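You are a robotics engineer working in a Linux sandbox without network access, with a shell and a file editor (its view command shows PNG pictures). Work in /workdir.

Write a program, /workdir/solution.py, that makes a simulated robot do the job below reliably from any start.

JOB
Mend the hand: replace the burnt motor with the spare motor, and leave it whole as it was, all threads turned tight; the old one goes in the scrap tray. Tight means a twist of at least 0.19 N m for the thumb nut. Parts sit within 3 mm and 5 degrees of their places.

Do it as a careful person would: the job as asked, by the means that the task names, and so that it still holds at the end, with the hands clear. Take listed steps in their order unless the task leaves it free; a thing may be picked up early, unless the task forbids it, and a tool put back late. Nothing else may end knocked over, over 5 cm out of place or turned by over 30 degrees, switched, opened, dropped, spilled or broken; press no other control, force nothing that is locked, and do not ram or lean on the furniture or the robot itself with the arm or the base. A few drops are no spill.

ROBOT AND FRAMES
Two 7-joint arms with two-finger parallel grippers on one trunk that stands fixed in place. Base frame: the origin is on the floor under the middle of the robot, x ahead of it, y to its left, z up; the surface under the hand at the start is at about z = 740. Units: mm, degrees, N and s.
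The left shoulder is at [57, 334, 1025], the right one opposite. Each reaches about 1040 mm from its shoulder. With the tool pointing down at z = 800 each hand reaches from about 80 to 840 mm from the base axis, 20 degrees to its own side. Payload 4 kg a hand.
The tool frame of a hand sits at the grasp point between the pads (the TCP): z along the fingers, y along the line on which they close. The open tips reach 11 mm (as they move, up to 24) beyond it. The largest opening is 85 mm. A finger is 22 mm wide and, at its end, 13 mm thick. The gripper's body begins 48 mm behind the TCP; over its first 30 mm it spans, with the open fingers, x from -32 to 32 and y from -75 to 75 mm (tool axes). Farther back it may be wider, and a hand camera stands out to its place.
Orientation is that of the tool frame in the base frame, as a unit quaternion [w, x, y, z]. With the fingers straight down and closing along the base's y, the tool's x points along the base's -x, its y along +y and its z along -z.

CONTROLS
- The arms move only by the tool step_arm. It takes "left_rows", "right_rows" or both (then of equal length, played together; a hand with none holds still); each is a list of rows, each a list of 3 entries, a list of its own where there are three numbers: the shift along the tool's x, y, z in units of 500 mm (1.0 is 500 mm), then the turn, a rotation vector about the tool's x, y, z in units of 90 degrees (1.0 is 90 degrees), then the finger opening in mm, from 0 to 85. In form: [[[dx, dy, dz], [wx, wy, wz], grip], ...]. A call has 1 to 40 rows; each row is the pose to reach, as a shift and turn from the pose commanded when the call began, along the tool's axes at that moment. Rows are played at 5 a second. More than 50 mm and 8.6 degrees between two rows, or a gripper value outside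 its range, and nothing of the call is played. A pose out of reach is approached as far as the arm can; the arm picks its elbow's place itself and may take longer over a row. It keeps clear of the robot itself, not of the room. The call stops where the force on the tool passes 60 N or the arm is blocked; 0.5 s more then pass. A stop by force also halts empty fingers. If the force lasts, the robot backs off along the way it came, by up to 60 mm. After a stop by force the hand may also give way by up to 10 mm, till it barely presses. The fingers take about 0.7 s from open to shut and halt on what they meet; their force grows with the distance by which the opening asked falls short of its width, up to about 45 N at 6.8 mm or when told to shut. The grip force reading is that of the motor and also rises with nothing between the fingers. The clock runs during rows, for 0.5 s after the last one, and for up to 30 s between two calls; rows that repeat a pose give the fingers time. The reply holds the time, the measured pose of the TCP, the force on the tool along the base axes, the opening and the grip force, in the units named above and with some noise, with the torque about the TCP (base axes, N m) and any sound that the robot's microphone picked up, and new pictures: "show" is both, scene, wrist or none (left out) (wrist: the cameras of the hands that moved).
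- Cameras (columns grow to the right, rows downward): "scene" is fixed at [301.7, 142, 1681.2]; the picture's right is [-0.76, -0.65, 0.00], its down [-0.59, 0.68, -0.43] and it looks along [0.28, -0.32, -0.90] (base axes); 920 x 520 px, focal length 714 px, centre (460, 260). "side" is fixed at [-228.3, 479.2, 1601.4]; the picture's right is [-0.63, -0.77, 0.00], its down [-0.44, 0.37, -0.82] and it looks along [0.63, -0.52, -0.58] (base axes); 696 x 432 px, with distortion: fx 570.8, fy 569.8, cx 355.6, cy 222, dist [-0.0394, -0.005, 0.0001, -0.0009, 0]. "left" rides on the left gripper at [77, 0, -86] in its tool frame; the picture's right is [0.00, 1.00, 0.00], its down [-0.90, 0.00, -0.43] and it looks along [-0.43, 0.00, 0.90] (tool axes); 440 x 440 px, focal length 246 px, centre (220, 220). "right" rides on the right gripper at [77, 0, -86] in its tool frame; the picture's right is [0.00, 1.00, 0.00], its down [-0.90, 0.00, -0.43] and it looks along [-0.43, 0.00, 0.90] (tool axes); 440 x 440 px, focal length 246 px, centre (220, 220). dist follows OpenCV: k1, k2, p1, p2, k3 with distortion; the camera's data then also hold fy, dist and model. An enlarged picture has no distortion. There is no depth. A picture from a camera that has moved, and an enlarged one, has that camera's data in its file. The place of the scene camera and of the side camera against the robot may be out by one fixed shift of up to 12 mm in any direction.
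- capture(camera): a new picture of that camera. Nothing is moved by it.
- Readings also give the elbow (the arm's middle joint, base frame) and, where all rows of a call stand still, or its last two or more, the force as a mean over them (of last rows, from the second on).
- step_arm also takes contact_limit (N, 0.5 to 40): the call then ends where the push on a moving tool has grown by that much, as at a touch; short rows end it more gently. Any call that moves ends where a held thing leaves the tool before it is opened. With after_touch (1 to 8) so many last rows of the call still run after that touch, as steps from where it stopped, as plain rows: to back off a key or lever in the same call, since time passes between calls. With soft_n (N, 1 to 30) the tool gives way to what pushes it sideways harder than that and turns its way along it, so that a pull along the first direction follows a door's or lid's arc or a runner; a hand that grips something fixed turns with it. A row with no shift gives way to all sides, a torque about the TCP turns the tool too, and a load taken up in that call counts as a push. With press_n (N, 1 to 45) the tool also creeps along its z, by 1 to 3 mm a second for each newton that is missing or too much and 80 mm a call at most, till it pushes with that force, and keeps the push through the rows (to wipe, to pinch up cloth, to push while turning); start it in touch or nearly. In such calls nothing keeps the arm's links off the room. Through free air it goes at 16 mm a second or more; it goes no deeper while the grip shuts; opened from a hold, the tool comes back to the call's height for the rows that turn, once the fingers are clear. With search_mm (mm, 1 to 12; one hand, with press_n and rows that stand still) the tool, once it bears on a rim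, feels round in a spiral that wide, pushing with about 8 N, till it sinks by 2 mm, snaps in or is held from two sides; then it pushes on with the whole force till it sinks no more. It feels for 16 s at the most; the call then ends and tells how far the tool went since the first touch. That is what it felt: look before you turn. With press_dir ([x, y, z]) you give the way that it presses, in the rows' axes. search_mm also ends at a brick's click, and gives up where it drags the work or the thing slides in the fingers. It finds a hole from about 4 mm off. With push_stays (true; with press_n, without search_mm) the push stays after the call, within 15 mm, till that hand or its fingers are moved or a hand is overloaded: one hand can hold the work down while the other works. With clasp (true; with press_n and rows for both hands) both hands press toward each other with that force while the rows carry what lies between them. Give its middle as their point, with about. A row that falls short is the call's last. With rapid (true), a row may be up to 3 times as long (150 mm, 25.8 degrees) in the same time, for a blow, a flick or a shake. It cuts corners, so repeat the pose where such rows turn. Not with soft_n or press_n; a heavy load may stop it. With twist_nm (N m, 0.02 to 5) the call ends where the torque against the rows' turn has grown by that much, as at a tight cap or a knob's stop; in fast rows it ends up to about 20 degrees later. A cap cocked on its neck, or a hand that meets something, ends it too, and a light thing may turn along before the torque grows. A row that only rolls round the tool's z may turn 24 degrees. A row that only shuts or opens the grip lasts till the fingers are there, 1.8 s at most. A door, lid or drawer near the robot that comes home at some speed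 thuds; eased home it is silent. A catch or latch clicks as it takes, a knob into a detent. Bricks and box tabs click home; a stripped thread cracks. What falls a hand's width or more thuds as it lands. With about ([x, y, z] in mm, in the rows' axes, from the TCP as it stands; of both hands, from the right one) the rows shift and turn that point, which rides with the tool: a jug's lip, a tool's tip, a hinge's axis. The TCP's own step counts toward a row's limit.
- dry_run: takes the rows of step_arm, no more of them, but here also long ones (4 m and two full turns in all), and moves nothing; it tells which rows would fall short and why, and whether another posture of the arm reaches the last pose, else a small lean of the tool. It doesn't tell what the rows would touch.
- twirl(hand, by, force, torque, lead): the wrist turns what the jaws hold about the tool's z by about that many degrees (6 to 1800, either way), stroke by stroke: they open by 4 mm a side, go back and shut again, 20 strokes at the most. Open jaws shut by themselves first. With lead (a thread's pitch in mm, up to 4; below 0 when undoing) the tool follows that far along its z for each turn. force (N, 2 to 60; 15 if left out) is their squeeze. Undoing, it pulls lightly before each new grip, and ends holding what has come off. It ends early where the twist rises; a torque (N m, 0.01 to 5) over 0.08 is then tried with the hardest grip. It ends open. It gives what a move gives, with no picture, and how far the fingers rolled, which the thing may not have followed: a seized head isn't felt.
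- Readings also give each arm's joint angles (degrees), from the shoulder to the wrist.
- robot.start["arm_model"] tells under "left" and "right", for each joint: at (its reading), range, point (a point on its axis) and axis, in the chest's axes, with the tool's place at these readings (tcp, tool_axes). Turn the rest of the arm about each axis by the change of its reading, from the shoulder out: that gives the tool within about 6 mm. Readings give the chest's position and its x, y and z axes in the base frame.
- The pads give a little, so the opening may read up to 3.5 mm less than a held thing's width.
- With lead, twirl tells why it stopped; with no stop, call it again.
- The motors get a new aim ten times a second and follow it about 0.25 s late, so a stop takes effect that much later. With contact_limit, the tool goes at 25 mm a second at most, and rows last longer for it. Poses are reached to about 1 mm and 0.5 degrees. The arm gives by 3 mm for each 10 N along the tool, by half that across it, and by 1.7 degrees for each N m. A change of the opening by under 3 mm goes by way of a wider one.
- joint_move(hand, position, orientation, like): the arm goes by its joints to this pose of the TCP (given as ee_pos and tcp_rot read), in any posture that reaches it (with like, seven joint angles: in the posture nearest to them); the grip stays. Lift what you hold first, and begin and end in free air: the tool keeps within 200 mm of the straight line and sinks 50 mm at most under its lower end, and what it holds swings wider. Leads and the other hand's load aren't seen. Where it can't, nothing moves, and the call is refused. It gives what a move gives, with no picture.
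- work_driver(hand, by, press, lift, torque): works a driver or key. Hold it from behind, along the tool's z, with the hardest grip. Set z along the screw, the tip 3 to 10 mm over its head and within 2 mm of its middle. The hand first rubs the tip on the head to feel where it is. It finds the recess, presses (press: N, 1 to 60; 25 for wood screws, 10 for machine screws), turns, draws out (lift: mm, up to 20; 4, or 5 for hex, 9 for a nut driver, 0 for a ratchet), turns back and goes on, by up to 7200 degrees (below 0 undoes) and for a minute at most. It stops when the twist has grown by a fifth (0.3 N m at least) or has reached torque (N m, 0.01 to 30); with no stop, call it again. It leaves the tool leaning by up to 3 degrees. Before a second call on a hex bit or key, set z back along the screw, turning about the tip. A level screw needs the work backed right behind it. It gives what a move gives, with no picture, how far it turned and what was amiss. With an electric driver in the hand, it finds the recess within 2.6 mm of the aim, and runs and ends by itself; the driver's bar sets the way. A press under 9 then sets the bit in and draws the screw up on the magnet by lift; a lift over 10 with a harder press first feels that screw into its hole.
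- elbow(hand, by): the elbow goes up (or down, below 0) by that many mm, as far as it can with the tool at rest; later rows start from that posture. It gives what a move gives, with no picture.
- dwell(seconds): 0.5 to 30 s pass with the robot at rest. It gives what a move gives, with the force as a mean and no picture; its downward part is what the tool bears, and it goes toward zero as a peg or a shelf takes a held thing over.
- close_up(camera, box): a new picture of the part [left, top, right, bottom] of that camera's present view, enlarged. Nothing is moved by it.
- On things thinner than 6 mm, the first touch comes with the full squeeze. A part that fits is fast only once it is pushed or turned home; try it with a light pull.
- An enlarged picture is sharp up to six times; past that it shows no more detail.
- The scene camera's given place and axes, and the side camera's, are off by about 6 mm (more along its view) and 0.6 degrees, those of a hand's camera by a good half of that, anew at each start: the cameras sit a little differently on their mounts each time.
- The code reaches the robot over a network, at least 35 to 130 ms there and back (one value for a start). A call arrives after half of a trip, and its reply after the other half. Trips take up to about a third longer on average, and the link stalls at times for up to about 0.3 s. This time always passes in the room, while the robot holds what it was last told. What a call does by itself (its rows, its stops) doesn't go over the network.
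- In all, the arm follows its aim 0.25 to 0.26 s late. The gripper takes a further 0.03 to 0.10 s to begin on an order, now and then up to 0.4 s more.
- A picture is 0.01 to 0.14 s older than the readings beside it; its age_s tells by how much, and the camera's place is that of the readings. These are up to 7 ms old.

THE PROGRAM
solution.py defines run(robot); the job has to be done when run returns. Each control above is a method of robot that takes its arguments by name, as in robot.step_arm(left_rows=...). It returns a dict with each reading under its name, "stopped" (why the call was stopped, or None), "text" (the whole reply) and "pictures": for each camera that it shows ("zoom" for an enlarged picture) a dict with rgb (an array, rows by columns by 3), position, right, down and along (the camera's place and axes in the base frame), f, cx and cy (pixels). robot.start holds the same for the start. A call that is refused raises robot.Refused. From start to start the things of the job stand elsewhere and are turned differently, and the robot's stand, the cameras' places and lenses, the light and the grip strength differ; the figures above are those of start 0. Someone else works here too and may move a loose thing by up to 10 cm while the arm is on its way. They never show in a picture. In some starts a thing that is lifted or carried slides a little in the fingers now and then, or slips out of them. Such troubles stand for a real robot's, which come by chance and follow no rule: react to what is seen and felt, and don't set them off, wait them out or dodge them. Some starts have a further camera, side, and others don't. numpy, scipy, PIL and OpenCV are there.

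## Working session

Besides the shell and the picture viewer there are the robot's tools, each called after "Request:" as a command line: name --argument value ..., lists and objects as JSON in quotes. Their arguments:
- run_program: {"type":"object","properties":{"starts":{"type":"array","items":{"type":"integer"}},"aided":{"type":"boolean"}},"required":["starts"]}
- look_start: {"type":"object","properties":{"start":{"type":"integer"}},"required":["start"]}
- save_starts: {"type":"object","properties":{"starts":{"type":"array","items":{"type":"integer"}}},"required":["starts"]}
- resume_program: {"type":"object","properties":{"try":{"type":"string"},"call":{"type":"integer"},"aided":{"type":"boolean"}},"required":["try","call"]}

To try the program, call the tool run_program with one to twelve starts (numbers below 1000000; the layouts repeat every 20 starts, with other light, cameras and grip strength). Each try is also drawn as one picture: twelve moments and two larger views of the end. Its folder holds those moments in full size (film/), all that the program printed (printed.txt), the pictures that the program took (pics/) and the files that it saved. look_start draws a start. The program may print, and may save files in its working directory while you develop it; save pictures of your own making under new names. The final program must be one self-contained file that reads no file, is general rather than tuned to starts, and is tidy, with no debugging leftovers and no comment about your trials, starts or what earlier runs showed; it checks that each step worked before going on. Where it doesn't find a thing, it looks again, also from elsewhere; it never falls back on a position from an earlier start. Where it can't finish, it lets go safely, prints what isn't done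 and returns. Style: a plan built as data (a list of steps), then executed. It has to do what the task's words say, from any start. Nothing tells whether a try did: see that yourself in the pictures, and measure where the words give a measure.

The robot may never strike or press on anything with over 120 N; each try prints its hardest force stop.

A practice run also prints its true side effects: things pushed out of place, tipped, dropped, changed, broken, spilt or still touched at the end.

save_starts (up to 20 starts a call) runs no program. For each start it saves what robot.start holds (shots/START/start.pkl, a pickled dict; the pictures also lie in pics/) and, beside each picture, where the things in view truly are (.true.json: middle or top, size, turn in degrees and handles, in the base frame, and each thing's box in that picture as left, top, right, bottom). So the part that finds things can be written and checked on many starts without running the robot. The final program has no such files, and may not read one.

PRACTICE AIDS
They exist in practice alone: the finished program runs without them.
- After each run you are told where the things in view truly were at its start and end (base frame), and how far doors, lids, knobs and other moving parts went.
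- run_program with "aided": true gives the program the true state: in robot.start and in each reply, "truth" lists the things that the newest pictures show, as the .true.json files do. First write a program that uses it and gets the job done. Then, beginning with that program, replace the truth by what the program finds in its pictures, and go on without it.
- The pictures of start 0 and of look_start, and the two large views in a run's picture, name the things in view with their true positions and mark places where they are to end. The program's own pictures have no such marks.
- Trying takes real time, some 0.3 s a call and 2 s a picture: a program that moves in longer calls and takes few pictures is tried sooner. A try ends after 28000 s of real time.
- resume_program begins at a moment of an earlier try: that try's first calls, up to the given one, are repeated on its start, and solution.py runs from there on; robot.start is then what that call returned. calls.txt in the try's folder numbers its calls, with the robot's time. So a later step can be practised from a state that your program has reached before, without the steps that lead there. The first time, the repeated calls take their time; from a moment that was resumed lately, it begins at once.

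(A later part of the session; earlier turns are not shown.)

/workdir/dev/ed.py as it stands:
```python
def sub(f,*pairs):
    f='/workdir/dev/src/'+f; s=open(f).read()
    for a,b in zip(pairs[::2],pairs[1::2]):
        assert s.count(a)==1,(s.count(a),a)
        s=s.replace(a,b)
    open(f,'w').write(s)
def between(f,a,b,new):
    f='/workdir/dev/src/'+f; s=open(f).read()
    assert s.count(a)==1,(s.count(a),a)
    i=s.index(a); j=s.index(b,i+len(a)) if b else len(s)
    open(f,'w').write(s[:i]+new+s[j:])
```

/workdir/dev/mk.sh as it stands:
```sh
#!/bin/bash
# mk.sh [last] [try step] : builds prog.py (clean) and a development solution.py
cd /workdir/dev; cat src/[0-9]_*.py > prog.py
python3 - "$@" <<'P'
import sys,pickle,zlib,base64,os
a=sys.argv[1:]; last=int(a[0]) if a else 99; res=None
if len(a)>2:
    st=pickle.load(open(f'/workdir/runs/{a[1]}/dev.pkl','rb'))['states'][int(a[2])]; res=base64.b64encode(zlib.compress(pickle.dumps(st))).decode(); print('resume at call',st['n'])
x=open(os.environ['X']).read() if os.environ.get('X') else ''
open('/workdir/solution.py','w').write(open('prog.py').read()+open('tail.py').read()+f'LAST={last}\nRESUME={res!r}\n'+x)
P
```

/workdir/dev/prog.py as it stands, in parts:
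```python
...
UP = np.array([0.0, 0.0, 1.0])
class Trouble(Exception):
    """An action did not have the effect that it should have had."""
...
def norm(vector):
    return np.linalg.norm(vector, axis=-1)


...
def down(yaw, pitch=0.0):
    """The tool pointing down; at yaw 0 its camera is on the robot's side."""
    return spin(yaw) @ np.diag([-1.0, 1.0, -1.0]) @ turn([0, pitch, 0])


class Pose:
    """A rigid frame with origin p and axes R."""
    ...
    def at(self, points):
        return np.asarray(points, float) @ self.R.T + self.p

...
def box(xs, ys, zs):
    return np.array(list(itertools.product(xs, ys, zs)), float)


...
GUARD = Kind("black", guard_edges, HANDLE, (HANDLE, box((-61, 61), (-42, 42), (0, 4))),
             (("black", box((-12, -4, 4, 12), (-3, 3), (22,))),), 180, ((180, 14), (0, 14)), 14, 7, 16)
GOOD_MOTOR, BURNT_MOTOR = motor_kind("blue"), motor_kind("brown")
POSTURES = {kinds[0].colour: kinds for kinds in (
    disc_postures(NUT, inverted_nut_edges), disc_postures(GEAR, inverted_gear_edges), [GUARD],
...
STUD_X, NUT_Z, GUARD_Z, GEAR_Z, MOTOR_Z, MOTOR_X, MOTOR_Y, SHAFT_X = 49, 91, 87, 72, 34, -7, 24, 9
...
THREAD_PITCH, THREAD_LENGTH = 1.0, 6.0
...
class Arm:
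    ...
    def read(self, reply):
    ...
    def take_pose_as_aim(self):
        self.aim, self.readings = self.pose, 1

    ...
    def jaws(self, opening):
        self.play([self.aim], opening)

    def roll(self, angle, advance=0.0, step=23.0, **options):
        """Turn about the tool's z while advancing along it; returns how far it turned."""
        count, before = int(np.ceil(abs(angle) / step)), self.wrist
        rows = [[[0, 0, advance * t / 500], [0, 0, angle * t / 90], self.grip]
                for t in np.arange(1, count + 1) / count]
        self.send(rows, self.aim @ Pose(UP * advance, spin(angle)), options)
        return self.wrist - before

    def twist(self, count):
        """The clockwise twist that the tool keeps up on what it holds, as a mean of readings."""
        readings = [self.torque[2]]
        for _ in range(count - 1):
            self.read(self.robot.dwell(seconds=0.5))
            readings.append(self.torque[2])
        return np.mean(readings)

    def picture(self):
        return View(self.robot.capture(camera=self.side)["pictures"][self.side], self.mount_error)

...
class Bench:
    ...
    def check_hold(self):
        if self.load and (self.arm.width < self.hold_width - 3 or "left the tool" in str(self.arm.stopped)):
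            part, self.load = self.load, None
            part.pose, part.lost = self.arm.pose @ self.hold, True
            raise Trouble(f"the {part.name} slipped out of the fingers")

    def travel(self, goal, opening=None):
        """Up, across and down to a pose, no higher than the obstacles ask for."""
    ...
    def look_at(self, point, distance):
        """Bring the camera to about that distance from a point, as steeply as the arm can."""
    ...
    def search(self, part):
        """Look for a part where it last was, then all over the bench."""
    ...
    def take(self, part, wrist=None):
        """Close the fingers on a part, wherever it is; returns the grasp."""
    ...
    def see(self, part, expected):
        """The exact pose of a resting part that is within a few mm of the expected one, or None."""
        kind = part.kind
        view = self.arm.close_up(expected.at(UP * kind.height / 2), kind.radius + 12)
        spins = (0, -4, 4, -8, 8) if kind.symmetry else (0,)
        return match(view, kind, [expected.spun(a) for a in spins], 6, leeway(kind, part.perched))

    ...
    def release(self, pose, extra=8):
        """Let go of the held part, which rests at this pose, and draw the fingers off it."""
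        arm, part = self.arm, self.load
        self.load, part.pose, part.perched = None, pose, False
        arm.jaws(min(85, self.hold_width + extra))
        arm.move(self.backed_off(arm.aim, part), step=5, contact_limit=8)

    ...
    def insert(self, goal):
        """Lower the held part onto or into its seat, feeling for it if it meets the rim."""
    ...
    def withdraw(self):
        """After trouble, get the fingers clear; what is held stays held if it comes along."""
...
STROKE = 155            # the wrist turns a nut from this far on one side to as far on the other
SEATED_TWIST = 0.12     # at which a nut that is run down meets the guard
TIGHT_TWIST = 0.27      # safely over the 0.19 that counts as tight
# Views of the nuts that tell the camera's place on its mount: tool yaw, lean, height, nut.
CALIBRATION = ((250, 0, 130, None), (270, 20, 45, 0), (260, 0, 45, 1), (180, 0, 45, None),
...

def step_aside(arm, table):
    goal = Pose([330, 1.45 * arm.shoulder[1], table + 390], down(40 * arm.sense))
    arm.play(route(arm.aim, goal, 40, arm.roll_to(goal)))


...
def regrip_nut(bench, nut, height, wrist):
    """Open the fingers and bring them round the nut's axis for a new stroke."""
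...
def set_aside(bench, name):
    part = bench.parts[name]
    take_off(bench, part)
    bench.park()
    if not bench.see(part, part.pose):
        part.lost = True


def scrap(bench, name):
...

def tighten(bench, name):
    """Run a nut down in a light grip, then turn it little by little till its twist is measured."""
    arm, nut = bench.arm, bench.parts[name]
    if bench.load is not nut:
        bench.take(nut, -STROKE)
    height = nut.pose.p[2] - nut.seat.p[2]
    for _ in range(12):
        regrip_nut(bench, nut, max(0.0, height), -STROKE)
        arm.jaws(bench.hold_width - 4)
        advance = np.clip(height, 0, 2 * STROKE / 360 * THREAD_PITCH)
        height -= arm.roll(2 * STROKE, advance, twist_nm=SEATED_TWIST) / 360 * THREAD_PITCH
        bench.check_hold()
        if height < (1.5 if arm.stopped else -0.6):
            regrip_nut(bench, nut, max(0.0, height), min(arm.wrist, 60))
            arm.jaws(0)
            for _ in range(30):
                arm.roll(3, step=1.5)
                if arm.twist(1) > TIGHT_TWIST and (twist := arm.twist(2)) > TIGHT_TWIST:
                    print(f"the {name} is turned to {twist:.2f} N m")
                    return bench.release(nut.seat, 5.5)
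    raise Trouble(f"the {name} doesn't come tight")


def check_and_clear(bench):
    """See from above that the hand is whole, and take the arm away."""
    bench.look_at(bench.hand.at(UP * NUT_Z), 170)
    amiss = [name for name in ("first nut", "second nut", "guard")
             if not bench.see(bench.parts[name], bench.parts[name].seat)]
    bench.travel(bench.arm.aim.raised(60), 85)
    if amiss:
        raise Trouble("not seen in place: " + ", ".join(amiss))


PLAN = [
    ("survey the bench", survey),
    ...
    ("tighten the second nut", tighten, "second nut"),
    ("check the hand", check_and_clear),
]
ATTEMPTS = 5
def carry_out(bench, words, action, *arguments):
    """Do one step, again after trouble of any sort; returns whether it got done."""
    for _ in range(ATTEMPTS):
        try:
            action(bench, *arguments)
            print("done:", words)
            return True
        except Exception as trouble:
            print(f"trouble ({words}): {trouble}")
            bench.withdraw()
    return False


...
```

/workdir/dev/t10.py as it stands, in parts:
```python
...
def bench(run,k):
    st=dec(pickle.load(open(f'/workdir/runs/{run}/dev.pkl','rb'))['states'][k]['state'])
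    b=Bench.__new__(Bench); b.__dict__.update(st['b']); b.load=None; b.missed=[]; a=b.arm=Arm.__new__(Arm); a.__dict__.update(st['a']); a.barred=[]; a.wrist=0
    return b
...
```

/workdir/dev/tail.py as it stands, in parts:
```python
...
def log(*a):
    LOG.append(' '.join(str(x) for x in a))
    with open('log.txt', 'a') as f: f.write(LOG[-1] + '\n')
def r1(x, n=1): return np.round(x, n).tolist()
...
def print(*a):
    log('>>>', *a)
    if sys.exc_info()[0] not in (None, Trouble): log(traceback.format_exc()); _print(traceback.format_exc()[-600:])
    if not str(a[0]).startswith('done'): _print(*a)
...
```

```bash
cd /workdir/runs; for r in 022_start24 022_start30 022_start21; do echo $r; grep "^TW" $r/log.txt | cut -c1-150; done; grep "^TEXT" 022_start24/log.txt | cut -c1-1500; grep -i -E "crack|click|sound" 022_*/log.txt | head
```

```text
022_start24
TW rest -136.9 z 856.7 [0.04, 0.05, 0.06] mean 0.040 sd 0.027 late 0.045 [-0.7, -0.9, 0.9]
TW 0 -129.2 z 856.6 [0.15, 0.14, 0.15] mean 0.123 sd 0.045 late 0.118 [2.9, -1.2, 0.4]
TW 1 -121.3 z 856.3 [0.17, 0.14, 0.15] mean 0.151 sd 0.055 late 0.157 [3.4, -1.5, -0.5]
TW 2 -113.1 z 855.3 [0.28, 0.21, 0.26] mean 0.204 sd 0.053 late 0.173 [-1.9, -0.7, -1.0]
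TW 3 -104.9 z 855.2 [0.29, 0.19, 0.17] mean 0.147 sd 0.057 late 0.120 [0.4, 0.2, -0.9]
TW 4 -96.9 z 855.4 [-0.06, -0.06, -0.03] mean -0.018 sd 0.048 late 0.010 [0.9, -0.3, -6.7]
TW 5 -88.8 z 855.4 [-0.03, -0.11, -0.06] mean -0.100 sd 0.049 late -0.118 [1.0, 1.5, -7.9]
TW 6 -80.9 z 855.8 [0.21, 0.12, 0.03] mean 0.067 sd 0.060 late 0.062 [-0.2, -0.5, -4.9]
TW 7 -73.2 z 855.6 [0.18, 0.33, 0.08] mean 0.187 sd 0.107 late 0.183 [1.3, -0.6, -9.0]
TW 8 -65.0 z 855.5 [0.08, 0.22, 0.03] mean 0.104 sd 0.090 late 0.112 [5.0, -0.6, -9.7]
TW 9 -56.6 z 855.5 [0.1, -0.03, -0.1] mean -0.060 sd 0.103 late -0.077 [3.7, -1.1, -7.6]
TW 10 -48.5 z 855.6 [-0.05, -0.16, -0.21] mean -0.172 sd 0.069 late -0.178 [3.5, -2.8, -9.7]
TW 11 -40.9 z 855.9 [0.21, 0.37, 0.11] mean 0.188 sd 0.137 late 0.228 [0.2, -3.1, -5.1]
TW 12 -33.2 z 855.7 [0.32, 0.33, 0.32] mean 0.239 sd 0.109 late 0.205 [2.3, -2.9, -5.3]
TW 13 -24.8 z 855.4 [0.13, 0.16, 0.11] mean 0.060 sd 0.133 late 0.042 [-1.0, -0.5, -6.3]
TW 14 -16.4 z 855.5 [-0.08, 0.01, -0.2] mean -0.076 sd 0.126 late -0.088 [0.0, -1.0, -7.8]
TW 15 -8.5 z 855.7 [-0.09, -0.03, 0.06] mean -0.028 sd 0.083 late -0.030 [-1.4, -3.6, -4.7]
TW 16 -1.0 z 856.0 [0.37, 0.14, 0.41] mean 0.254 sd 0.108 late 0.228 [0.3, -3.6, -5.5]
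TW 17 7.0 z 855.4 [0.17, 0.35, 0.12] mean 0.166 sd 0.141 late 0.138 [-0.1, -3.3, -5.8]
TW 18 15.3 z 855.4 [0.27, -0.09, 0.19] mean 0.005 sd 0.177 late -0.020 [-1.1, -3.1, -6.3]
TW 19 23.4 z 855.4 [0.04, -0.3, 0.04] mean -0.128 sd 0.167 late -0.112 [-0.6, -2.8, -7.0]
TW open 23.1 z 854.3 [0.02, -0.01, -0.02] mean 0.002 sd 0.026 late 0.012 [-0.1, -0.4, 3.2]
022_start30
TW rest -145.9 z 856.9 [0.05, 0.06, 0.04] mean 0.062 sd 0.023 late 0.065 [-0.1, 1.0, 0.1]
TW 0 -137.8 z 857.0 [0.07, 0.06, 0.13] mean 0.113 sd 0.057 late 0.132 [1.1, 0.1, -3.2]
TW 1 -130.0 z 857.5 [0.23, 0.17, 0.11] mean 0.163 sd 0.051 late 0.143 [0.0, -0.7, -3.0]
TW 2 -122.2 z 858.0 [0.27, 0.15, 0.25] mean 0.235 sd 0.061 late 0.218 [0.1, 0.7, 0.1]
TW 3 -114.0 z 857.3 [0.11, 0.12, 0.15] mean 0.136 sd 0.043 late 0.148 [0.3, 0.6, 0.1]
TW 4 -105.7 z 857.7 [0.02, -0.02, -0.03] mean -0.027 sd 0.032 late -0.043 [3.8, 1.1, 0.2]
TW 5 -97.7 z 857.4 [-0.13, -0.13, -0.15] mean -0.113 sd 0.023 late -0.103 [-1.3, -1.7, 0.3]
TW 6 -90.0 z 857.1 [0.11, 0.0, 0.03] mean 0.050 sd 0.048 late 0.052 [3.5, 0.5, -0.4]
TW 7 -82.0 z 857.0 [0.29, 0.13, 0.19] mean 0.184 sd 0.061 late 0.185 [-0.3, 0.1, 0.0]
TW 8 -73.8 z 857.7 [0.16, 0.08, 0.13] mean 0.090 sd 0.037 late 0.087 [0.0, 0.4, -0.7]
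TW 9 -65.6 z 858.4 [-0.01, -0.02, -0.02] mean -0.072 sd 0.048 late -0.090 [0.0, 0.2, -0.1]
TW 10 -57.7 z 858.3 [-0.17, -0.15, -0.18] mean -0.133 sd 0.050 late -0.108 [-0.9, 0.1, 0.7]
TW 11 -50.0 z 858.4 [0.27, 0.32, 0.15] mean 0.205 sd 0.063 late 0.192 [3.5, -0.3, -0.2]
TW 12 -41.9 z 858.5 [0.24, 0.03, 0.14] mean 0.143 sd 0.075 late 0.137 [-1.0, -0.5, 0.6]
TW 13 -33.7 z 858.4 [-0.03, 0.1, 0.08] mean -0.020 sd 0.091 late -0.040 [-0.4, 0.4, 1.5]
TW 14 -25.7 z 857.9 [0.03, -0.17, -0.04] mean -0.071 sd 0.066 late -0.078 [-0.5, 0.8, 3.3]
TW 15 -17.7 z 857.8 [0.1, 0.04, -0.03] mean -0.003 sd 0.078 late -0.015 [0.9, -0.2, -0.2]
TW 16 -10.0 z 857.6 [0.38, 0.1, 0.09] mean 0.179 sd 0.092 late 0.177 [-0.1, -0.2, 3.9]
TW 17 -2.0 z 857.3 [0.06, 0.12, 0.15] mean 0.094 sd 0.100 late 0.107 [0.3, 0.5, 0.4]
TW 18 6.2 z 857.1 [0.05, 0.1, -0.06] mean -0.029 sd 0.099 late -0.055 [0.6, 0.9, 0.9]
TW 19 14.5 z 857.1 [0.01, -0.08, -0.09] mean -0.151 sd 0.083 late -0.215 [-0.3, -0.1, -0.4]
TW open 14.0 z 857.1 [0.01, 0.02, -0.05] mean -0.001 sd 0.021 late -0.002 [0.4, 0.1, 0.7]
022_start21
TW rest -134.0 z 857.0 [0.05, 0.02, 0.08] mean 0.049 sd 0.021 late 0.042 [2.2, 1.3, 0.3]
TW 0 -126.3 z 856.9 [0.17, 0.11, 0.15] mean 0.133 sd 0.053 late 0.142 [2.5, -0.2, 0.2]
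TW 1 -118.2 z 857.5 [0.21, 0.26, 0.13] mean 0.163 sd 0.049 late 0.133 [0.3, -0.5, -0.6]
TW 2 -110.2 z 858.2 [0.24, 0.22, 0.22] mean 0.223 sd 0.032 late 0.230 [2.4, 2.2, 0.5]
TW 3 -102.2 z 858.1 [0.22, 0.18, 0.13] mean 0.138 sd 0.042 late 0.123 [3.9, 0.2, 0.2]
TW 4 -93.9 z 858.2 [0.08, 0.0, -0.01] mean -0.018 sd 0.041 late -0.032 [0.3, 0.1, 0.2]
TW 5 -85.9 z 858.1 [-0.12, -0.09, -0.08] mean -0.115 sd 0.049 late -0.117 [3.5, -0.5, 0.1]
TW 6 -78.0 z 858.5 [0.09, 0.12, -0.02] mean 0.043 sd 0.044 late 0.023 [4.8, -1.5, -0.1]
TW 7 -70.1 z 858.4 [0.15, 0.07, 0.2] mean 0.167 sd 0.086 late 0.155 [3.6, -1.2, 0.5]
TW 8 -61.9 z 858.2 [0.16, 0.18, 0.17] mean 0.089 sd 0.085 late 0.092 [3.2, -0.8, 0.4]
TW 9 -53.6 z 858.4 [-0.05, 0.02, -0.09] mean -0.035 sd 0.059 late -0.048 [-1.5, -3.1, -0.2]
TW 10 -45.7 z 858.7 [-0.19, -0.23, -0.07] mean -0.169 sd 0.068 late -0.155 [3.4, 0.5, -0.6]
TW 11 -38.1 z 858.7 [0.28, 0.23, 0.11] mean 0.189 sd 0.108 late 0.172 [-2.2, -3.4, 0.3]
TW 12 -30.3 z 858.2 [0.28, 0.16, 0.04] mean 0.148 sd 0.121 late 0.210 [-0.6, 0.0, 0.4]
TW 13 -21.8 z 858.2 [0.25, 0.06, 0.06] mean 0.001 sd 0.120 late -0.025 [2.8, -1.5, 0.1]
TW 14 -13.7 z 858.1 [-0.11, -0.23, -0.09] mean -0.132 sd 0.083 late -0.130 [-4.3, 2.0, 1.0]
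TW 15 -5.8 z 858.2 [0.14, -0.14, 0.04] mean -0.006 sd 0.142 late -0.038 [0.7, 0.5, 0.1]
TW 16 1.7 z 857.9 [0.16, 0.31, 0.17] mean 0.177 sd 0.102 late 0.178 [-0.8, 0.3, 2.3]
TW 17 9.9 z 857.6 [0.0, -0.02, 0.0] mean 0.062 sd 0.079 late 0.118 [-0.2, 0.1, 2.4]
TW 18 18.1 z 857.6 [0.0, -0.04, 0.09] mean -0.052 sd 0.076 late -0.067 [0.7, 2.0, 0.1]
TW 19 26.2 z 857.3 [-0.18, -0.31, -0.04] mean -0.155 sd 0.103 late -0.168 [1.2, 3.3, -0.5]
TW open 26.1 z 857.7 [0.0, 0.0, 0.04] mean 0.000 sd 0.020 late -0.002 [0.1, -0.3, 0.0]
TEXT 'time_s: 73.0\nleft_ee_pos: [490.3, 205.7, 856.7]\nleft_tcp_rot: [0.0, 0.5, 0.866, 0.002]\nleft_contact_force: [-0.7, -0.9, 0.9]\nleft_mean force: [-0.34, 0.19, 0.07]\nleft_torque: [0.01, 0.01, 0.02]\nleft_width: 23.0\nleft_grasp_force: 51.9\nleft_joint angles: [41.9, 35.4, 38.8, 103.2, -27.5, 51.1, -110.6]\nleft_elbow: [249.5, 168.0, 1366.1]\nright_ee_pos: [330.7, -486.4, 1131.2]\nright_tcp_rot: [-0.002, 0.341, 0.94, 0.001]\nright_contact_force: [0.9, -0.1, -0.7]\nright_mean force: [-0.05, 0.02, 0.3]\nright_torque: [0.0, 0.01, 0.02]\nright_width: 85.2\nright_grasp_force: 0.1\nright_joint angles: [-24.9, -0.2, 5.4, 91.1, 0.0, 89.4, 170.4]\nright_elbow: [56.3, -334.3, 1446.4]\nchest position: [0.0, 0.1, 1024.7]\nchest axes: [[1.0, 0.0, 0.0], [0.0, 1.0, 0.0], [0.0, 0.0, 1.0]]'
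TEXT "time_s: 74.6\nleft_ee_pos: [490.3, 205.7, 856.7]\nleft_tcp_rot: [0.0, 0.5, 0.866, 0.002]\nleft_contact_force: [0.2, -1.4, 0.0]\nleft_mean force: [-0.32, 0.18, 0.57]\nleft_torque: [0.01, 0.03, 0.0]\nleft_width: 23.0\nleft_grasp_force: 52.0\nleft_joint angles: [41.9, 35.4, 38.8, 103.2, -27.5, 51.1, -110.6]\nleft_elbow: [249.5, 168.0, 1366.1]\nright_ee_pos: [330.7, -486.4, 1131.2]\nright_tcp_rot: [-0.002, 0.341, 0.94, 0.001]\nright_contact_force: [0.1, 0.6, -0.6]\nright_mean force: [0.0, -0.09, -0.21]\nright_torque: [-0.02, -0.03, 0.01]\nright_width: 85.2\nright_grasp_force: 0.1\nright_joint angles: [-24.9, -0.2, 5.4, 91.1, 0.0, 89.4, 170.4]\nright_elbow: [56.3, -334.3, 1446.4]\nleft joints allow a turn about the tool's z of: [360.0, -100.0]\nchest position: [0.0, 0.1, 1024.7]\nchest axes: [[1.0, 0.0, 0.0], [0.0, 1.0, 0.0], [0.0, 0.0, 1.0]]"
```

```bash
cd /workdir/dev; cat > /tmp/x4.py <<'P'
def nut_truth(bench, nut):
    r = bench.robot.capture(camera=bench.arm.side)
    T = [t for t in r['truth'] if isinstance(t, dict) and 'nut' in t.get('name', '')]
    if not T: return None
    t = min(T, key=lambda t: norm(np.array(t['centre']) - nut.seat.p))
    return (t['yaw'], t['centre'][2]) if norm(np.array(t['centre']) - nut.seat.p) < 20 else None
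def short(r):
    return ' | '.join(l for l in r['text'].split('\n') if not l.startswith(('time_s', 'left_', 'right_', 'chest', 'left joints', 'right joints')))
def extra(bench):
    arm, nut = bench.arm, bench.parts["first nut"]
    bench.take(nut, -100)
    log('TW start', nut_truth(bench, nut))
    for T in (0.1, 0.15, 0.19, 0.19, 0.25, 0.25, 0.3, 0.4, 0.6, 1.0):
        w0 = arm.wrist
        r = bench.robot.twirl(hand=arm.side, by=90, torque=T, lead=1.0); arm.read(r); arm.take_pose_as_aim(); arm.grip = arm.width
        log('TW twirl', T, 'wrist', r1(w0), r1(arm.wrist), 'w', arm.width, 'z', r1(arm.pose.p[2]), 'nut', nut_truth(bench, nut), short(r))
    bench.release(nut.seat, 5.5)
    nut = bench.parts["second nut"]
    bench.take(nut, -100)
    log('TW start', nut_truth(bench, nut))
    for k in range(16):
        arm.roll(3, step=1.5); t0 = arm.torque[2]
        log('TW roll', r1(arm.wrist), 'first', r1(t0, 2), 'mean', r1(arm.twist(5), 2), 'w', arm.width, 'nut', nut_truth(bench, nut))
    for T, step in ((0.2, 2), (0.3, 2), (0.4, 2), (0.4, 8), (0.6, 8), (0.6, 23)):
        regrip_nut(bench, nut, 0, -100); arm.jaws(0)
        a = arm.roll(90 if step > 2 else 60, step=step, twist_nm=T)
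        log('TW fast', T, step, 'rolled', r1(a), arm.stopped, r1(arm.torque[2], 2), 'nut', nut_truth(bench, nut))
    bench.release(nut.seat, 5.5)
P
X=/tmp/x4.py ./mk.sh 3
```

```text
(no output)
```

Request:
run_program --starts '[24,30]' --aided true

```text
start 24: the program ran to its end; ended at 298 s after 199 calls; force stops 0; side effects: none; picture: runs/023_start24/film.png
truly, at the start (base frame, mm): finger motor middle [514.0, 164.0, 798.0], turned -90.0 degrees; spare motor middle [427.0, 358.0, 764.0], turned -157.0 degrees; drive gear middle [466.0, 155.0, 818.0], turned -90.0 degrees; drive gear middle [514.0, 155.0, 818.0], turned -90.0 degrees; gear guard middle [490.0, 157.0, 838.0], turned -90.0 degrees; thumb nut middle [490.0, 206.0, 838.0], turned -90.0 degrees; thumb nut middle [490.0, 108.0, 838.0], turned -90.0 degrees; burnt motor middle [466.0, 164.0, 798.0], turned -90.0 degrees; scrap tray top [450.0, -150.0, 744.0], turned -90.0 degrees; scrap tray middle [450.0, -150.0, 753.0], turned -90.0 degrees
truly, at the end (base frame, mm): finger motor middle [514.0, 164.0, 798.0], turned -90.0 degrees; spare motor middle [427.0, 358.0, 764.0], turned -157.0 degrees; drive gear middle [466.0, 155.0, 818.0], turned -90.0 degrees; drive gear middle [514.0, 155.0, 818.0], turned -90.0 degrees; gear guard middle [490.0, 157.0, 838.0], turned -90.0 degrees; thumb nut middle [490.0, 206.0, 838.0], turned -117.0 degrees; thumb nut middle [490.0, 108.0, 838.0], turned -119.0 degrees; burnt motor middle [466.0, 164.0, 798.0], turned -90.0 degrees; scrap tray top [450.0, -150.0, 744.0], turned -90.0 degrees; scrap tray middle [450.0, -150.0, 753.0], turned -90.0 degrees; leaflet middle [868.0, 27.0, 873.0], turned -85.0 degrees

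start 30: the program ran to its end; ended at 297 s after 198 calls; force stops 0; side effects: none; picture: runs/023_start30/film.png
truly, at the start (base frame, mm): finger motor middle [664.0, 14.0, 798.0], turned -90.0 degrees; spare motor middle [625.0, 174.0, 764.0], turned 170.0 degrees; drive gear middle [616.0, 5.0, 818.0], turned -90.0 degrees; drive gear middle [664.0, 5.0, 818.0], turned -90.0 degrees; gear guard middle [640.0, 7.0, 838.0], turned -90.0 degrees; thumb nut middle [640.0, 56.0, 838.0], turned -90.0 degrees; thumb nut middle [640.0, -42.0, 838.0], turned -90.0 degrees; burnt motor middle [616.0, 14.0, 798.0], turned -90.0 degrees; scrap tray top [600.0, -300.0, 744.0], turned -90.0 degrees; scrap tray middle [600.0, -300.0, 753.0], turned -90.0 degrees
truly, at the end (base frame, mm): finger motor middle [664.0, 14.0, 798.0], turned -90.0 degrees; spare motor middle [625.0, 174.0, 764.0], turned 170.0 degrees; drive gear middle [616.0, 5.0, 818.0], turned -90.0 degrees; drive gear middle [664.0, 5.0, 818.0], turned -90.0 degrees; gear guard middle [640.0, 7.0, 838.0], turned -90.0 degrees; thumb nut middle [640.0, 56.0, 838.0], turned -117.0 degrees; thumb nut middle [640.0, -42.0, 838.0], turned -121.0 degrees; burnt motor middle [616.0, 14.0, 798.0], turned -90.0 degrees; scrap tray top [600.0, -300.0, 744.0], turned -90.0 degrees; scrap tray middle [600.0, -300.0, 753.0], turned -90.0 degrees; leaflet middle [994.0, 90.0, 873.0], turned -86.0 degrees
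```

```bash
cd /workdir/runs; for r in 023_start24 023_start30; do echo $r; grep "^TW" $r/log.txt | cut -c1-330 | sed 's/the torque against the turn grew by as much as was asked/TWIST/'; done
```

```text
023_start24
TW start (-90.0, 838.0)
TW twirl 0.1 wrist -106.7 -104.7 w 34.6 z 857.7 nut (-93.0, 838.0) fingers rolled: 0.0 | strokes: 2 | stopped: the twist at the wrist rose to the torque asked for
TW twirl 0.15 wrist -104.7 -101.7 w 34.6 z 857.8 nut (-95.0, 838.0) fingers rolled: 1.0 | strokes: 2 | stopped: the twist at the wrist rose to the torque asked for
TW twirl 0.19 wrist -101.7 -98.8 w 34.6 z 857.8 nut (-98.0, 838.0) fingers rolled: 1.0 | strokes: 2 | stopped: the twist at the wrist rose to the torque asked for
TW twirl 0.19 wrist -98.8 -98.5 w 34.6 z 857.9 nut (-99.0, 838.0) fingers rolled: 0.0 | strokes: 2 | stopped: the twist at the wrist rose to the torque asked for
TW twirl 0.25 wrist -98.5 -94.6 w 34.6 z 857.9 nut (-102.0, 838.0) fingers rolled: 2.0 | strokes: 2 | stopped: the twist at the wrist rose to the torque asked for
TW twirl 0.25 wrist -94.6 -93.0 w 34.6 z 857.9 nut (-105.0, 838.0) fingers rolled: 1.0 | strokes: 2 | stopped: the twist at the wrist rose to the torque asked for
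TW twirl 0.3 wrist -93.0 -88.3 w 34.6 z 857.9 nut (-109.0, 838.0) fingers rolled: 1.0 | strokes: 2 | stopped: the twist at the wrist rose to the torque asked for
TW twirl 0.4 wrist -88.3 -81.9 w 34.6 z 857.9 nut (-114.0, 838.0) fingers rolled: 1.0 | strokes: 2 | stopped: the twist at the wrist rose to the torque asked for
TW twirl 0.6 wrist -81.9 8.1 w 34.2 z 857.6 nut (-117.0, 838.0) fingers rolled: 90.0 | strokes: 2
TW twirl 1.0 wrist 8.1 97.8 w 35.3 z 857.6 nut (-117.0, 838.0) fingers rolled: 90.0 | strokes: 2
TW start (-90.0, 838.0)
TW roll -84.8 first 0.04 mean 0.01 w 22.2 nut (-90.0, 838.0)
TW roll -82.1 first 0.1 mean 0.02 w 22.2 nut (-91.0, 838.0)
TW roll -79.4 first 0.13 mean 0.05 w 22.2 nut (-94.0, 838.0)
TW roll -76.3 first 0.13 mean 0.05 w 22.2 nut (-96.0, 838.0)
TW roll -73.6 first 0.18 mean 0.06 w 21.9 nut (-99.0, 838.0)
TW roll -70.5 first 0.29 mean 0.16 w 22.4 nut (-101.0, 838.0)
TW roll -67.7 first 0.32 mean 0.18 w 22.4 nut (-104.0, 838.0)
TW roll -64.7 first 0.37 mean 0.09 w 22.4 nut (-106.0, 838.0)
TW roll -62.1 first 0.34 mean 0.16 w 22.4 nut (-108.0, 838.0)
TW roll -59.0 first 0.3 mean 0.11 w 22.4 nut (-111.0, 838.0)
TW roll -56.2 first 0.5 mean 0.32 w 22.3 nut (-113.0, 838.0)
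TW roll -53.3 first 0.46 mean 0.31 w 22.6 nut (-115.0, 838.0)
TW roll -50.1 first 0.54 mean 0.32 w 22.6 nut (-116.0, 838.0)
TW roll -47.0 first 0.44 mean 0.21 w 23.2 nut (-117.0, 838.0)
TW roll -44.0 first 0.39 mean 0.19 w 23.2 nut (-118.0, 838.0)
TW roll -41.0 first 0.29 mean 0.15 w 23.2 nut (-118.0, 838.0)
TW fast 0.2 2 rolled 8.7 stopped in row 6 (left hand): the torque grew by the amount asked; the commanded pose is now the measured one -0.2 nut (-118.0, 838.0)
TW fast 0.3 2 rolled 10.3 stopped in row 6 (left hand): the torque grew by the amount asked; the commanded pose is now the measured one -0.16 nut (-118.0, 838.0)
TW fast 0.4 2 rolled 12.1 stopped in row 7 (left hand): the torque grew by the amount asked; the commanded pose is now the measured one -0.04 nut (-118.0, 838.0)
TW fast 0.4 8 rolled 12.2 stopped in row 4 (left hand): the torque grew by the amount asked; the commanded pose is now the measured one -0.06 nut (-118.0, 838.0)
TW fast 0.6 8 rolled 88.9 None 0.54 nut (-119.0, 838.0)
TW fast 0.6 23 rolled 89.6 None 0.48 nut (-119.0, 838.0)
023_start30
TW start (-90.0, 838.0)
TW twirl 0.1 wrist -85.8 -81.8 w 34.4 z 857.1 nut (-90.0, 838.0) fingers rolled: 1.0 | strokes: 2 | stopped: the twist at the wrist rose to the torque asked for
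TW twirl 0.15 wrist -81.8 -74.1 w 34.4 z 857.3 nut (-96.0, 838.0) fingers rolled: 2.0 | strokes: 2 | stopped: the twist at the wrist rose to the torque asked for
TW twirl 0.19 wrist -74.1 -70.7 w 34.4 z 857.4 nut (-99.0, 838.0) fingers rolled: 2.0 | strokes: 2 | stopped: the twist at the wrist rose to the torque asked for
TW twirl 0.19 wrist -70.7 -69.1 w 34.4 z 857.4 nut (-101.0, 838.0) fingers rolled: 1.0 | strokes: 2 | stopped: the twist at the wrist rose to the torque asked for
TW twirl 0.25 wrist -69.1 -65.8 w 34.4 z 857.3 nut (-105.0, 838.0) fingers rolled: 1.0 | strokes: 2 | stopped: the twist at the wrist rose to the torque asked for
TW twirl 0.25 wrist -65.8 -64.2 w 34.4 z 857.1 nut (-106.0, 838.0) fingers rolled: 1.0 | strokes: 2 | stopped: the twist at the wrist rose to the torque asked for
TW twirl 0.3 wrist -64.2 -61.4 w 34.4 z 856.8 nut (-109.0, 838.0) fingers rolled: 2.0 | strokes: 2 | stopped: the twist at the wrist rose to the torque asked for
TW twirl 0.4 wrist -61.4 -54.9 w 34.1 z 856.5 nut (-113.0, 838.0) fingers rolled: 1.0 | strokes: 2 | stopped: the twist at the wrist rose to the torque asked for
TW twirl 0.6 wrist -54.9 35.0 w 34.1 z 855.9 nut (-116.0, 838.0) fingers rolled: 90.0 | strokes: 2
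TW twirl 1.0 wrist 35.0 125.0 w 35.3 z 856.3 nut (-117.0, 838.0) fingers rolled: 90.0 | strokes: 2
TW start (-90.0, 838.0)
TW roll -90.2 first 0.06 mean -0.0 w 22.3 nut (-90.0, 838.0)
TW roll -87.4 first 0.08 mean 0.03 w 22.3 nut (-92.0, 838.0)
TW roll -84.2 first 0.12 mean 0.04 w 22.3 nut (-94.0, 838.0)
TW roll -81.5 first 0.18 mean 0.07 w 22.3 nut (-97.0, 838.0)
TW roll -78.6 first 0.19 mean 0.09 w 22.2 nut (-99.0, 838.0)
TW roll -75.9 first 0.25 mean 0.11 w 22.3 nut (-101.0, 838.0)
TW roll -72.7 first 0.24 mean 0.15 w 22.3 nut (-103.0, 838.0)
TW roll -69.9 first 0.31 mean 0.19 w 22.3 nut (-106.0, 838.0)
TW roll -67.1 first 0.36 mean 0.2 w 22.3 nut (-108.0, 838.0)
TW roll -63.9 first 0.43 mean 0.2 w 22.3 nut (-111.0, 838.0)
TW roll -60.9 first 0.48 mean 0.3 w 22.7 nut (-113.0, 838.0)
TW roll -58.0 first 0.58 mean 0.3 w 22.7 nut (-115.0, 838.0)
TW roll -54.8 first 0.42 mean 0.25 w 22.7 nut (-116.0, 838.0)
TW roll -51.7 first 0.32 mean 0.2 w 23.2 nut (-116.0, 838.0)
TW roll -48.8 first 0.35 mean 0.2 w 23.2 nut (-117.0, 838.0)
TW roll -45.7 first 0.32 mean 0.15 w 23.2 nut (-117.0, 838.0)
TW fast 0.2 2 rolled 3.2 stopped in row 3 (left hand): the torque grew by the amount asked; the commanded pose is now the measured one -0.35 nut (-117.0, 838.0)
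TW fast 0.3 2 rolled 4.5 stopped in row 4 (left hand): the torque grew by the amount asked; the commanded pose is now the measured one -0.17 nut (-117.0, 838.0)
TW fast 0.4 2 rolled 5.1 stopped in row 4 (left hand): the torque grew by the amount asked; the commanded pose is now the measured one 0.04 nut (-117.0, 838.0)
TW fast 0.4 8 rolled 6.1 stopped in row 3 (left hand): the torque grew by the amount asked; the commanded pose is now the measured one -0.09 nut (-117.0, 838.0)
TW fast 0.6 8 rolled 89.0 None 0.2 nut (-121.0, 838.0)
TW fast 0.6 23 rolled 89.4 None 0.29 nut (-121.0, 838.0)
```

```bash
cd /workdir/runs; python3 - <<'P'
import glob,re
for f in sorted(glob.glob('020_*/log.txt')+glob.glob('015_*/log.txt')):
    seq=[];g=None
    for l in open(f):
        m=re.search(r'tighten/roll 2 .* T (\S+) w (\S+) (\S+)',l)
        if m: seq.append(m.group(1)); g=m.group(3)
        if 'turned to' in l: print(f[:11],g,' '.join(seq),'->',l.split()[-3]); seq=[]
P
grep -h "tighten/jaws" 0*/log.txt | awk '{print int($NF)}' | sort -n | uniq -c | tr '\n' ';'
```

```text
015_start25 52.9 0.04 0.07 0.13 0.14 0.07 -0.01 0.03 0.05 0.18 0.25 0.29 0.32 0.23 0.43 -> 0.33
015_start25 52.8 0.14 0.1 0.1 -0.03 0.01 0.11 0.17 0.19 0.26 0.2 0.19 0.29 0.37 -> 0.33
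015_start26 53.9 0.11 0.1 0.21 0.25 0.21 0.28 0.36 0.42 -> 0.36
015_start26 53.8 0.13 0.24 0.2 0.28 0.3 0.45 -> 0.31
015_start27 50.5 0.22 0.22 0.2 0.28 0.38 -> 0.28
015_start27 50.6 0.12 0.17 0.21 0.31 0.17 0.33 0.48 -> 0.30
015_start30 47.6 0.24 0.19 0.23 0.26 0.31 0.39 0.43 -> 0.35
015_start30 47.4 0.15 0.18 0.26 0.21 0.3 0.29 -> 0.29
015_start31 39.4 0.06 0.1 0.11 0.12 0.19 0.15 0.24 0.18 0.32 0.35 0.38 -> 0.33
015_start31 39.6 0.25 0.23 0.34 0.38 0.3 0.3 0.26 0.19 0.14 0.1 0.1 0.07 0.19 0.38 -> 0.29
015_start33 50.0 0.13 0.01 0.05 0.14 0.19 0.22 0.22 0.31 0.42 0.37 0.38 -> 0.32
015_start33 50.2 0.24 0.28 0.3 0.34 -> 0.30
015_start35 41.6 0.19 0.22 0.23 0.32 0.32 0.42 0.52 -> 0.46
015_start35 41.5 0.06 0.04 0.06 0.07 0.09 0.08 0.14 0.18 0.23 0.18 0.27 0.31 0.36 0.44 -> 0.34
015_start36 51.0 0.18 0.23 0.19 0.38 -> 0.35
015_start36 50.6 0.16 0.15 0.32 0.24 0.42 -> 0.33
020_start21 47.9 0.14 0.18 0.22 0.24 0.31 0.32 0.37 -> 0.30
020_start21 47.6 0.25 0.29 0.34 -> 0.28
020_start22 47.0 0.09 0.11 0.09 0.09 0.13 -0.01 0.13 0.17 0.2 0.31 0.25 0.35 0.37 -> 0.36
020_start22 46.7 0.03 -0.01 0.09 0.11 0.03 0.09 0.17 0.19 0.31 0.26 0.27 0.37 -> 0.31
020_start24 52.0 0.11 0.28 0.18 0.32 0.34 0.29 0.53 -> 0.40
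020_start24 52.0 0.09 0.07 0.28 0.32 0.31 0.33 0.32 0.41 -> 0.44
020_start26 54.1 0.12 0.08 0.07 0.1 0.08 0.0 0.03 0.16 0.22 0.21 0.26 0.32 0.32 0.42 -> 0.32
020_start26 53.0 0.11 0.11 0.14 0.09 -0.01 -0.03 0.1 0.15 0.18 0.22 0.28 0.25 0.31 0.37 0.42 -> 0.35
020_start29 44.1 0.13 0.13 0.22 0.29 0.4 -> 0.34
020_start29 43.6 0.03 0.06 0.08 0.06 0.09 0.15 0.11 0.2 0.2 0.17 0.2 0.4 -> 0.29
020_start30 47.2 0.22 0.17 0.22 0.26 0.34 0.43 -> 0.33
020_start30 47.5 0.11 0.18 0.3 0.17 0.31 0.37 -> 0.29
020_start31 39.9 0.18 0.25 0.21 0.24 0.44 0.42 -> 0.32
020_start31 39.1 0.02 0.05 0.11 0.04 0.16 0.13 0.2 0.19 0.25 0.34 -> 0.28
020_start33 50.3 0.16 0.12 0.3 0.32 0.44 -> 0.31
020_start33 49.8 0.13 0.12 0.16 0.28 0.21 0.22 0.3 -> 0.33
     10 14;     20 15;     17 16;     27 17;     26 18;     21 19;     25 20;     24 21;     45 22;     14 23;     13 24;     25 25;     19 26;      7 27;      5 28;     14 29;      8 30;      6 31;     12 32;      7 33;      3 34;      2 38;      4 39;      2 41;      2 43;      2 44;      2 45;      5 46;      5 47;      4 48;      2 49;      6 50;      2 51;      5 52;      3 53;      3 54;
```

```bash
cd /workdir/dev; rm -rf src_bak2; cp -r src src_bak2; cat > /tmp/e.py <<'P'
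import sys; sys.path.insert(0,'/workdir/dev')
from ed import *
# ---- tightening
sub('6_steps.py',
"TIGHT_TWIST = 0.27      # safely over the 0.19 that counts as tight\n",
"TIGHT_TWIST = 0.27      # the least that is accepted, safely over the 0.19 that counts as tight\n"
"FULL_TWIST = 0.35       # what is aimed at, if the pads can hold it\n")
between('6_steps.py','def tighten(bench, name):','def check_and_clear',
'''def turn_tight(arm):
    """Turn little by little till the twist is full or the pads slip; returns the highest twist."""
    readings, highest = [], 0.0
    for _ in range(30):
        arm.roll(3, step=1.5)
        readings.append(arm.torque[2])
        twist = sum(readings[-4:]) / 4      # single readings are too noisy
        highest = max(highest, twist)
        if highest > FULL_TWIST or highest > TIGHT_TWIST and twist < highest - 0.03:
            break
    return highest


def tighten(bench, name):
    """Run a nut down in a light grip, then turn it tight in the hardest one."""
    arm, nut = bench.arm, bench.parts[name]
    if bench.load is not nut:
        bench.take(nut, -STROKE)
    height = nut.pose.p[2] - nut.seat.p[2]
    for _ in range(12):
        regrip_nut(bench, nut, max(0.0, height), -STROKE)
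        arm.jaws(bench.hold_width - 4)
        advance = np.clip(height, 0, 2 * STROKE / 360 * THREAD_PITCH)
        height -= arm.roll(2 * STROKE, advance, twist_nm=SEATED_TWIST) / 360 * THREAD_PITCH
        bench.check_hold()
        if height < (1.5 if arm.stopped else -0.6):
            regrip_nut(bench, nut, max(0.0, height), min(arm.wrist, 60))
            arm.jaws(0)
            twist = turn_tight(arm)
            if twist > TIGHT_TWIST:
                print(f"the {name} is turned to {twist:.2f} N m")
                bench.release(nut.seat, 5.5)
                return
    raise Trouble(f"the {name} doesn't come tight")


''')
between('4_arm.py','    def twist(self, count):','    def picture(self):','')
# ---- the end, and going on after trouble
between('6_steps.py','def check_and_clear(bench):','PLAN = [',
'''def check_hand(bench):
    """See from above that the hand is closed up."""
    bench.look_at(bench.hand.at(UP * NUT_Z), 170)
    parts = [bench.parts[name] for name in ("first nut", "second nut", "guard")]
    amiss = [part.name for part in parts if not bench.see(part, part.seat)]
    if amiss:
        raise Trouble("not seen in place: " + ", ".join(amiss))


def clear_away(bench):
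    bench.travel(resting_pose(bench.arm, bench.table), 85)


''')
sub('6_steps.py','''    ("check the hand", check_and_clear),
''','''    ("check the hand", check_hand),
    ("take the arm away", clear_away),
''',
'''def step_aside(arm, table):
    goal = Pose([330, 1.45 * arm.shoulder[1], table + 390], down(40 * arm.sense))
''','''def resting_pose(arm, table):
    """High up and out to the arm's own side."""
    return Pose([330, 1.45 * arm.shoulder[1], table + 390], down(40 * arm.sense))


def step_aside(arm, table):
    goal = resting_pose(arm, table)
''',
'''    if not bench.see(part, part.pose):
        part.lost = True
''','''    if not bench.see(part, part.pose):
        part.lost = True
        bench.search(part)
''',
'''            print(f"trouble ({words}): {trouble}")
            bench.withdraw()
''','''            print(f"trouble ({words}): {trouble}")
            with contextlib.suppress(bench.robot.Refused):
                bench.withdraw()
''')
sub('3_things.py','''             (("black", box((-12, -4, 4, 12), (-3, 3), (22,))),), 180, ((180, 14), (0, 14)), 14, 7, 16)
''','''             (("black", box((-12, -4, 4, 12), (-3, 3), (22,))),), 180,
             ((180, 14), (0, 14), (90, 36), (270, 36)), 14, 7, 16)
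''')
P
python3 /tmp/e.py; cat src/[0-9]_*.py > prog.py; awk 'length>100{print FILENAME":"FNR": "length}' src/*.py | wc -l; awk 'length>100{print FILENAME":"FNR": "$0}' src/*.py | sed 's/src\///'
```

```text
35
2_vision.py:120:     options = dict(initial_simplex=np.vstack([start, np.diag(steps)]), xatol=0.3, fatol=3, maxfev=150)
3_things.py:122:     marks = ((colour, box((0, 4, 9, 14), (-6.5, 6.5), (38,))), ("brass", drum(1, 44, 46) + [9, 0, 0]))
3_things.py:137:                 ((180, width), (0, width), (90, length), (270, length)), middle[2] + 1, 6, 0, (kind, frame))
3_things.py:143:             replace(toppled(edgewise), edges=inverted_edges, symmetry=kind.symmetry, grips=kind.grips)]
3_things.py:150: GEAR = Kind("orange", gear_edges, np.vstack(GEAR_PIECES), GEAR_PIECES, (("orange", drum(5, 12)),), 20,
3_things.py:159:     *([motor] + [toppled(motor, yaw) for yaw in (0, 90, 180, 270)] for motor in (GOOD_MOTOR, BURNT_MOTOR)))}
3_things.py:167:     box((-24, 22), (40, 96), (0, 62)), drum(13, 0, 83) + [26, 24, 0], drum(13, 0, 83) + [26, -24, 0],
3_things.py:197:         guesses = [Pose([x, y, level], spin(a)) for a in ((0, 60, 120) if kind.symmetry > 90 else (0,))]
4_arm.py:9:     skin(box((-38, 38), (-75, 75), (-85, -48)), 12), skin(box((38, 105), (-26, 26), (-112, -65)), 12),
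4_arm.py:10:     skin(box((-75, 105), (-50, 50), (-200, -100)), 20), skin(box((-50, 50), (-50, 50), (-360, -200)), 30)])
5_bench.py:36:     """All the ways to take a part; the plain ones, from above and in the middle, have awkwardness 0."""
5_bench.py:38:             enumerate(kind.grips), (0, 10, -10, 20, -20, 32, -32, 45, -45), (0, 4, -4, 8, -8), (1.0, 0.5)):
5_bench.py:50:     """Slanted grasps whose finger tips just clear the table both before and after a quarter turn."""
5_bench.py:57:                 yield Grasp(Pose(R=spin(yaw)) @ tool, kind.grips[0][1], 0, tool.inverse() @ kind.righted[1])
5_bench.py:97:         if self.load and (self.arm.width < self.hold_width - 3 or "left the tool" in str(self.arm.stopped)):
5_bench.py:134:         self.arm.play(route(self.arm.aim, above, 4) + route(above, near, 5) + route(near, goal, 1.5),
5_bench.py:143:         for back, extra, yaw in itertools.product((0, 60, 120, 180), (0, 60, 120), range(0, 360, 30)):
5_bench.py:173:         ray = np.linspace(eye, eye + (point - eye) * (eye[2] - self.table) / (eye[2] - point[2]), 400)
5_bench.py:180:                 if other is not part and other.kind.colour == part.kind.colour and other.pose and not other.lost]
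5_bench.py:187:             size = area * (view.scale(ground) / view.scale(place)) ** 2 / np.ptp(kind.body, axis=0)[:2].prod()
5_bench.py:192:                 places.append((norm((place - last)[:2]) + place[2] + 400 * max(0, 0.8 - size), place))
5_bench.py:207:                 if possible and all(norm(pose.at(kind.body.mean(0)) - twin) > 12 for twin in self.twins(part)):
5_bench.py:240:         if not (near_seat and self.on_its_seat(part) or any(self.inspect(part, p) for p in places())):
5_bench.py:263:         bare = np.any([sample(bare_table(view), view.project(self.cells())) for view in views], axis=0)
5_bench.py:288:                 misses = sum(norm(pose.p - m.p) + norm(rotvec(pose.R.T @ m.R)) / 4 < 6 for m in self.missed)
5_bench.py:334:             part.kind, part.pose, self.hold = part.kind.righted[0], arm.pose @ grasp.turned, grasp.turned
5_bench.py:397:                 self.suits(pose, opening, solids, 12) for pose in (tool, self.backed_off(tool.raised(-20))))
5_bench.py:399:         for margin, k, R in itertools.product((20, 10, 9), free[np.argsort(costs[free])][:600], turns):
5_bench.py:402:             if (self.room_at(points).min() > margin and handy(spot.raised(1) @ self.hold.inverse(), opening)
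6_steps.py:17:         yield from (View(bench.robot.start["pictures"][name]) for name in ("left", "right", "scene"))
6_steps.py:61:                                           np.ptp(pair[:, 2]) / 0.05, (pair[0, 2] - bench.nuts[0, 2]) / 10]]
6_steps.py:106:     parts = [fitted("first nut", NUT, -STUD_X, 0, NUT_Z), fitted("second nut", NUT, STUD_X, 0, NUT_Z),
6_steps.py:128:     tool = Pose(nut.seat.p + UP * (height + NUT.grip_height + TIP - NUT.grip_depth), down(arm.aim.yaw + 180))
6_steps.py:229:         part.seat = Pose(bench.parts["spare motor"].pose.at([SHAFT_X, 0, GEAR_Z - MOTOR_Z]), part.seat.R)
6_steps.py:249:     bench.insert(min(goals, key=lambda goal: abs(arm.wrist_at(goal @ bench.hold.inverse()) + STROKE)))
```

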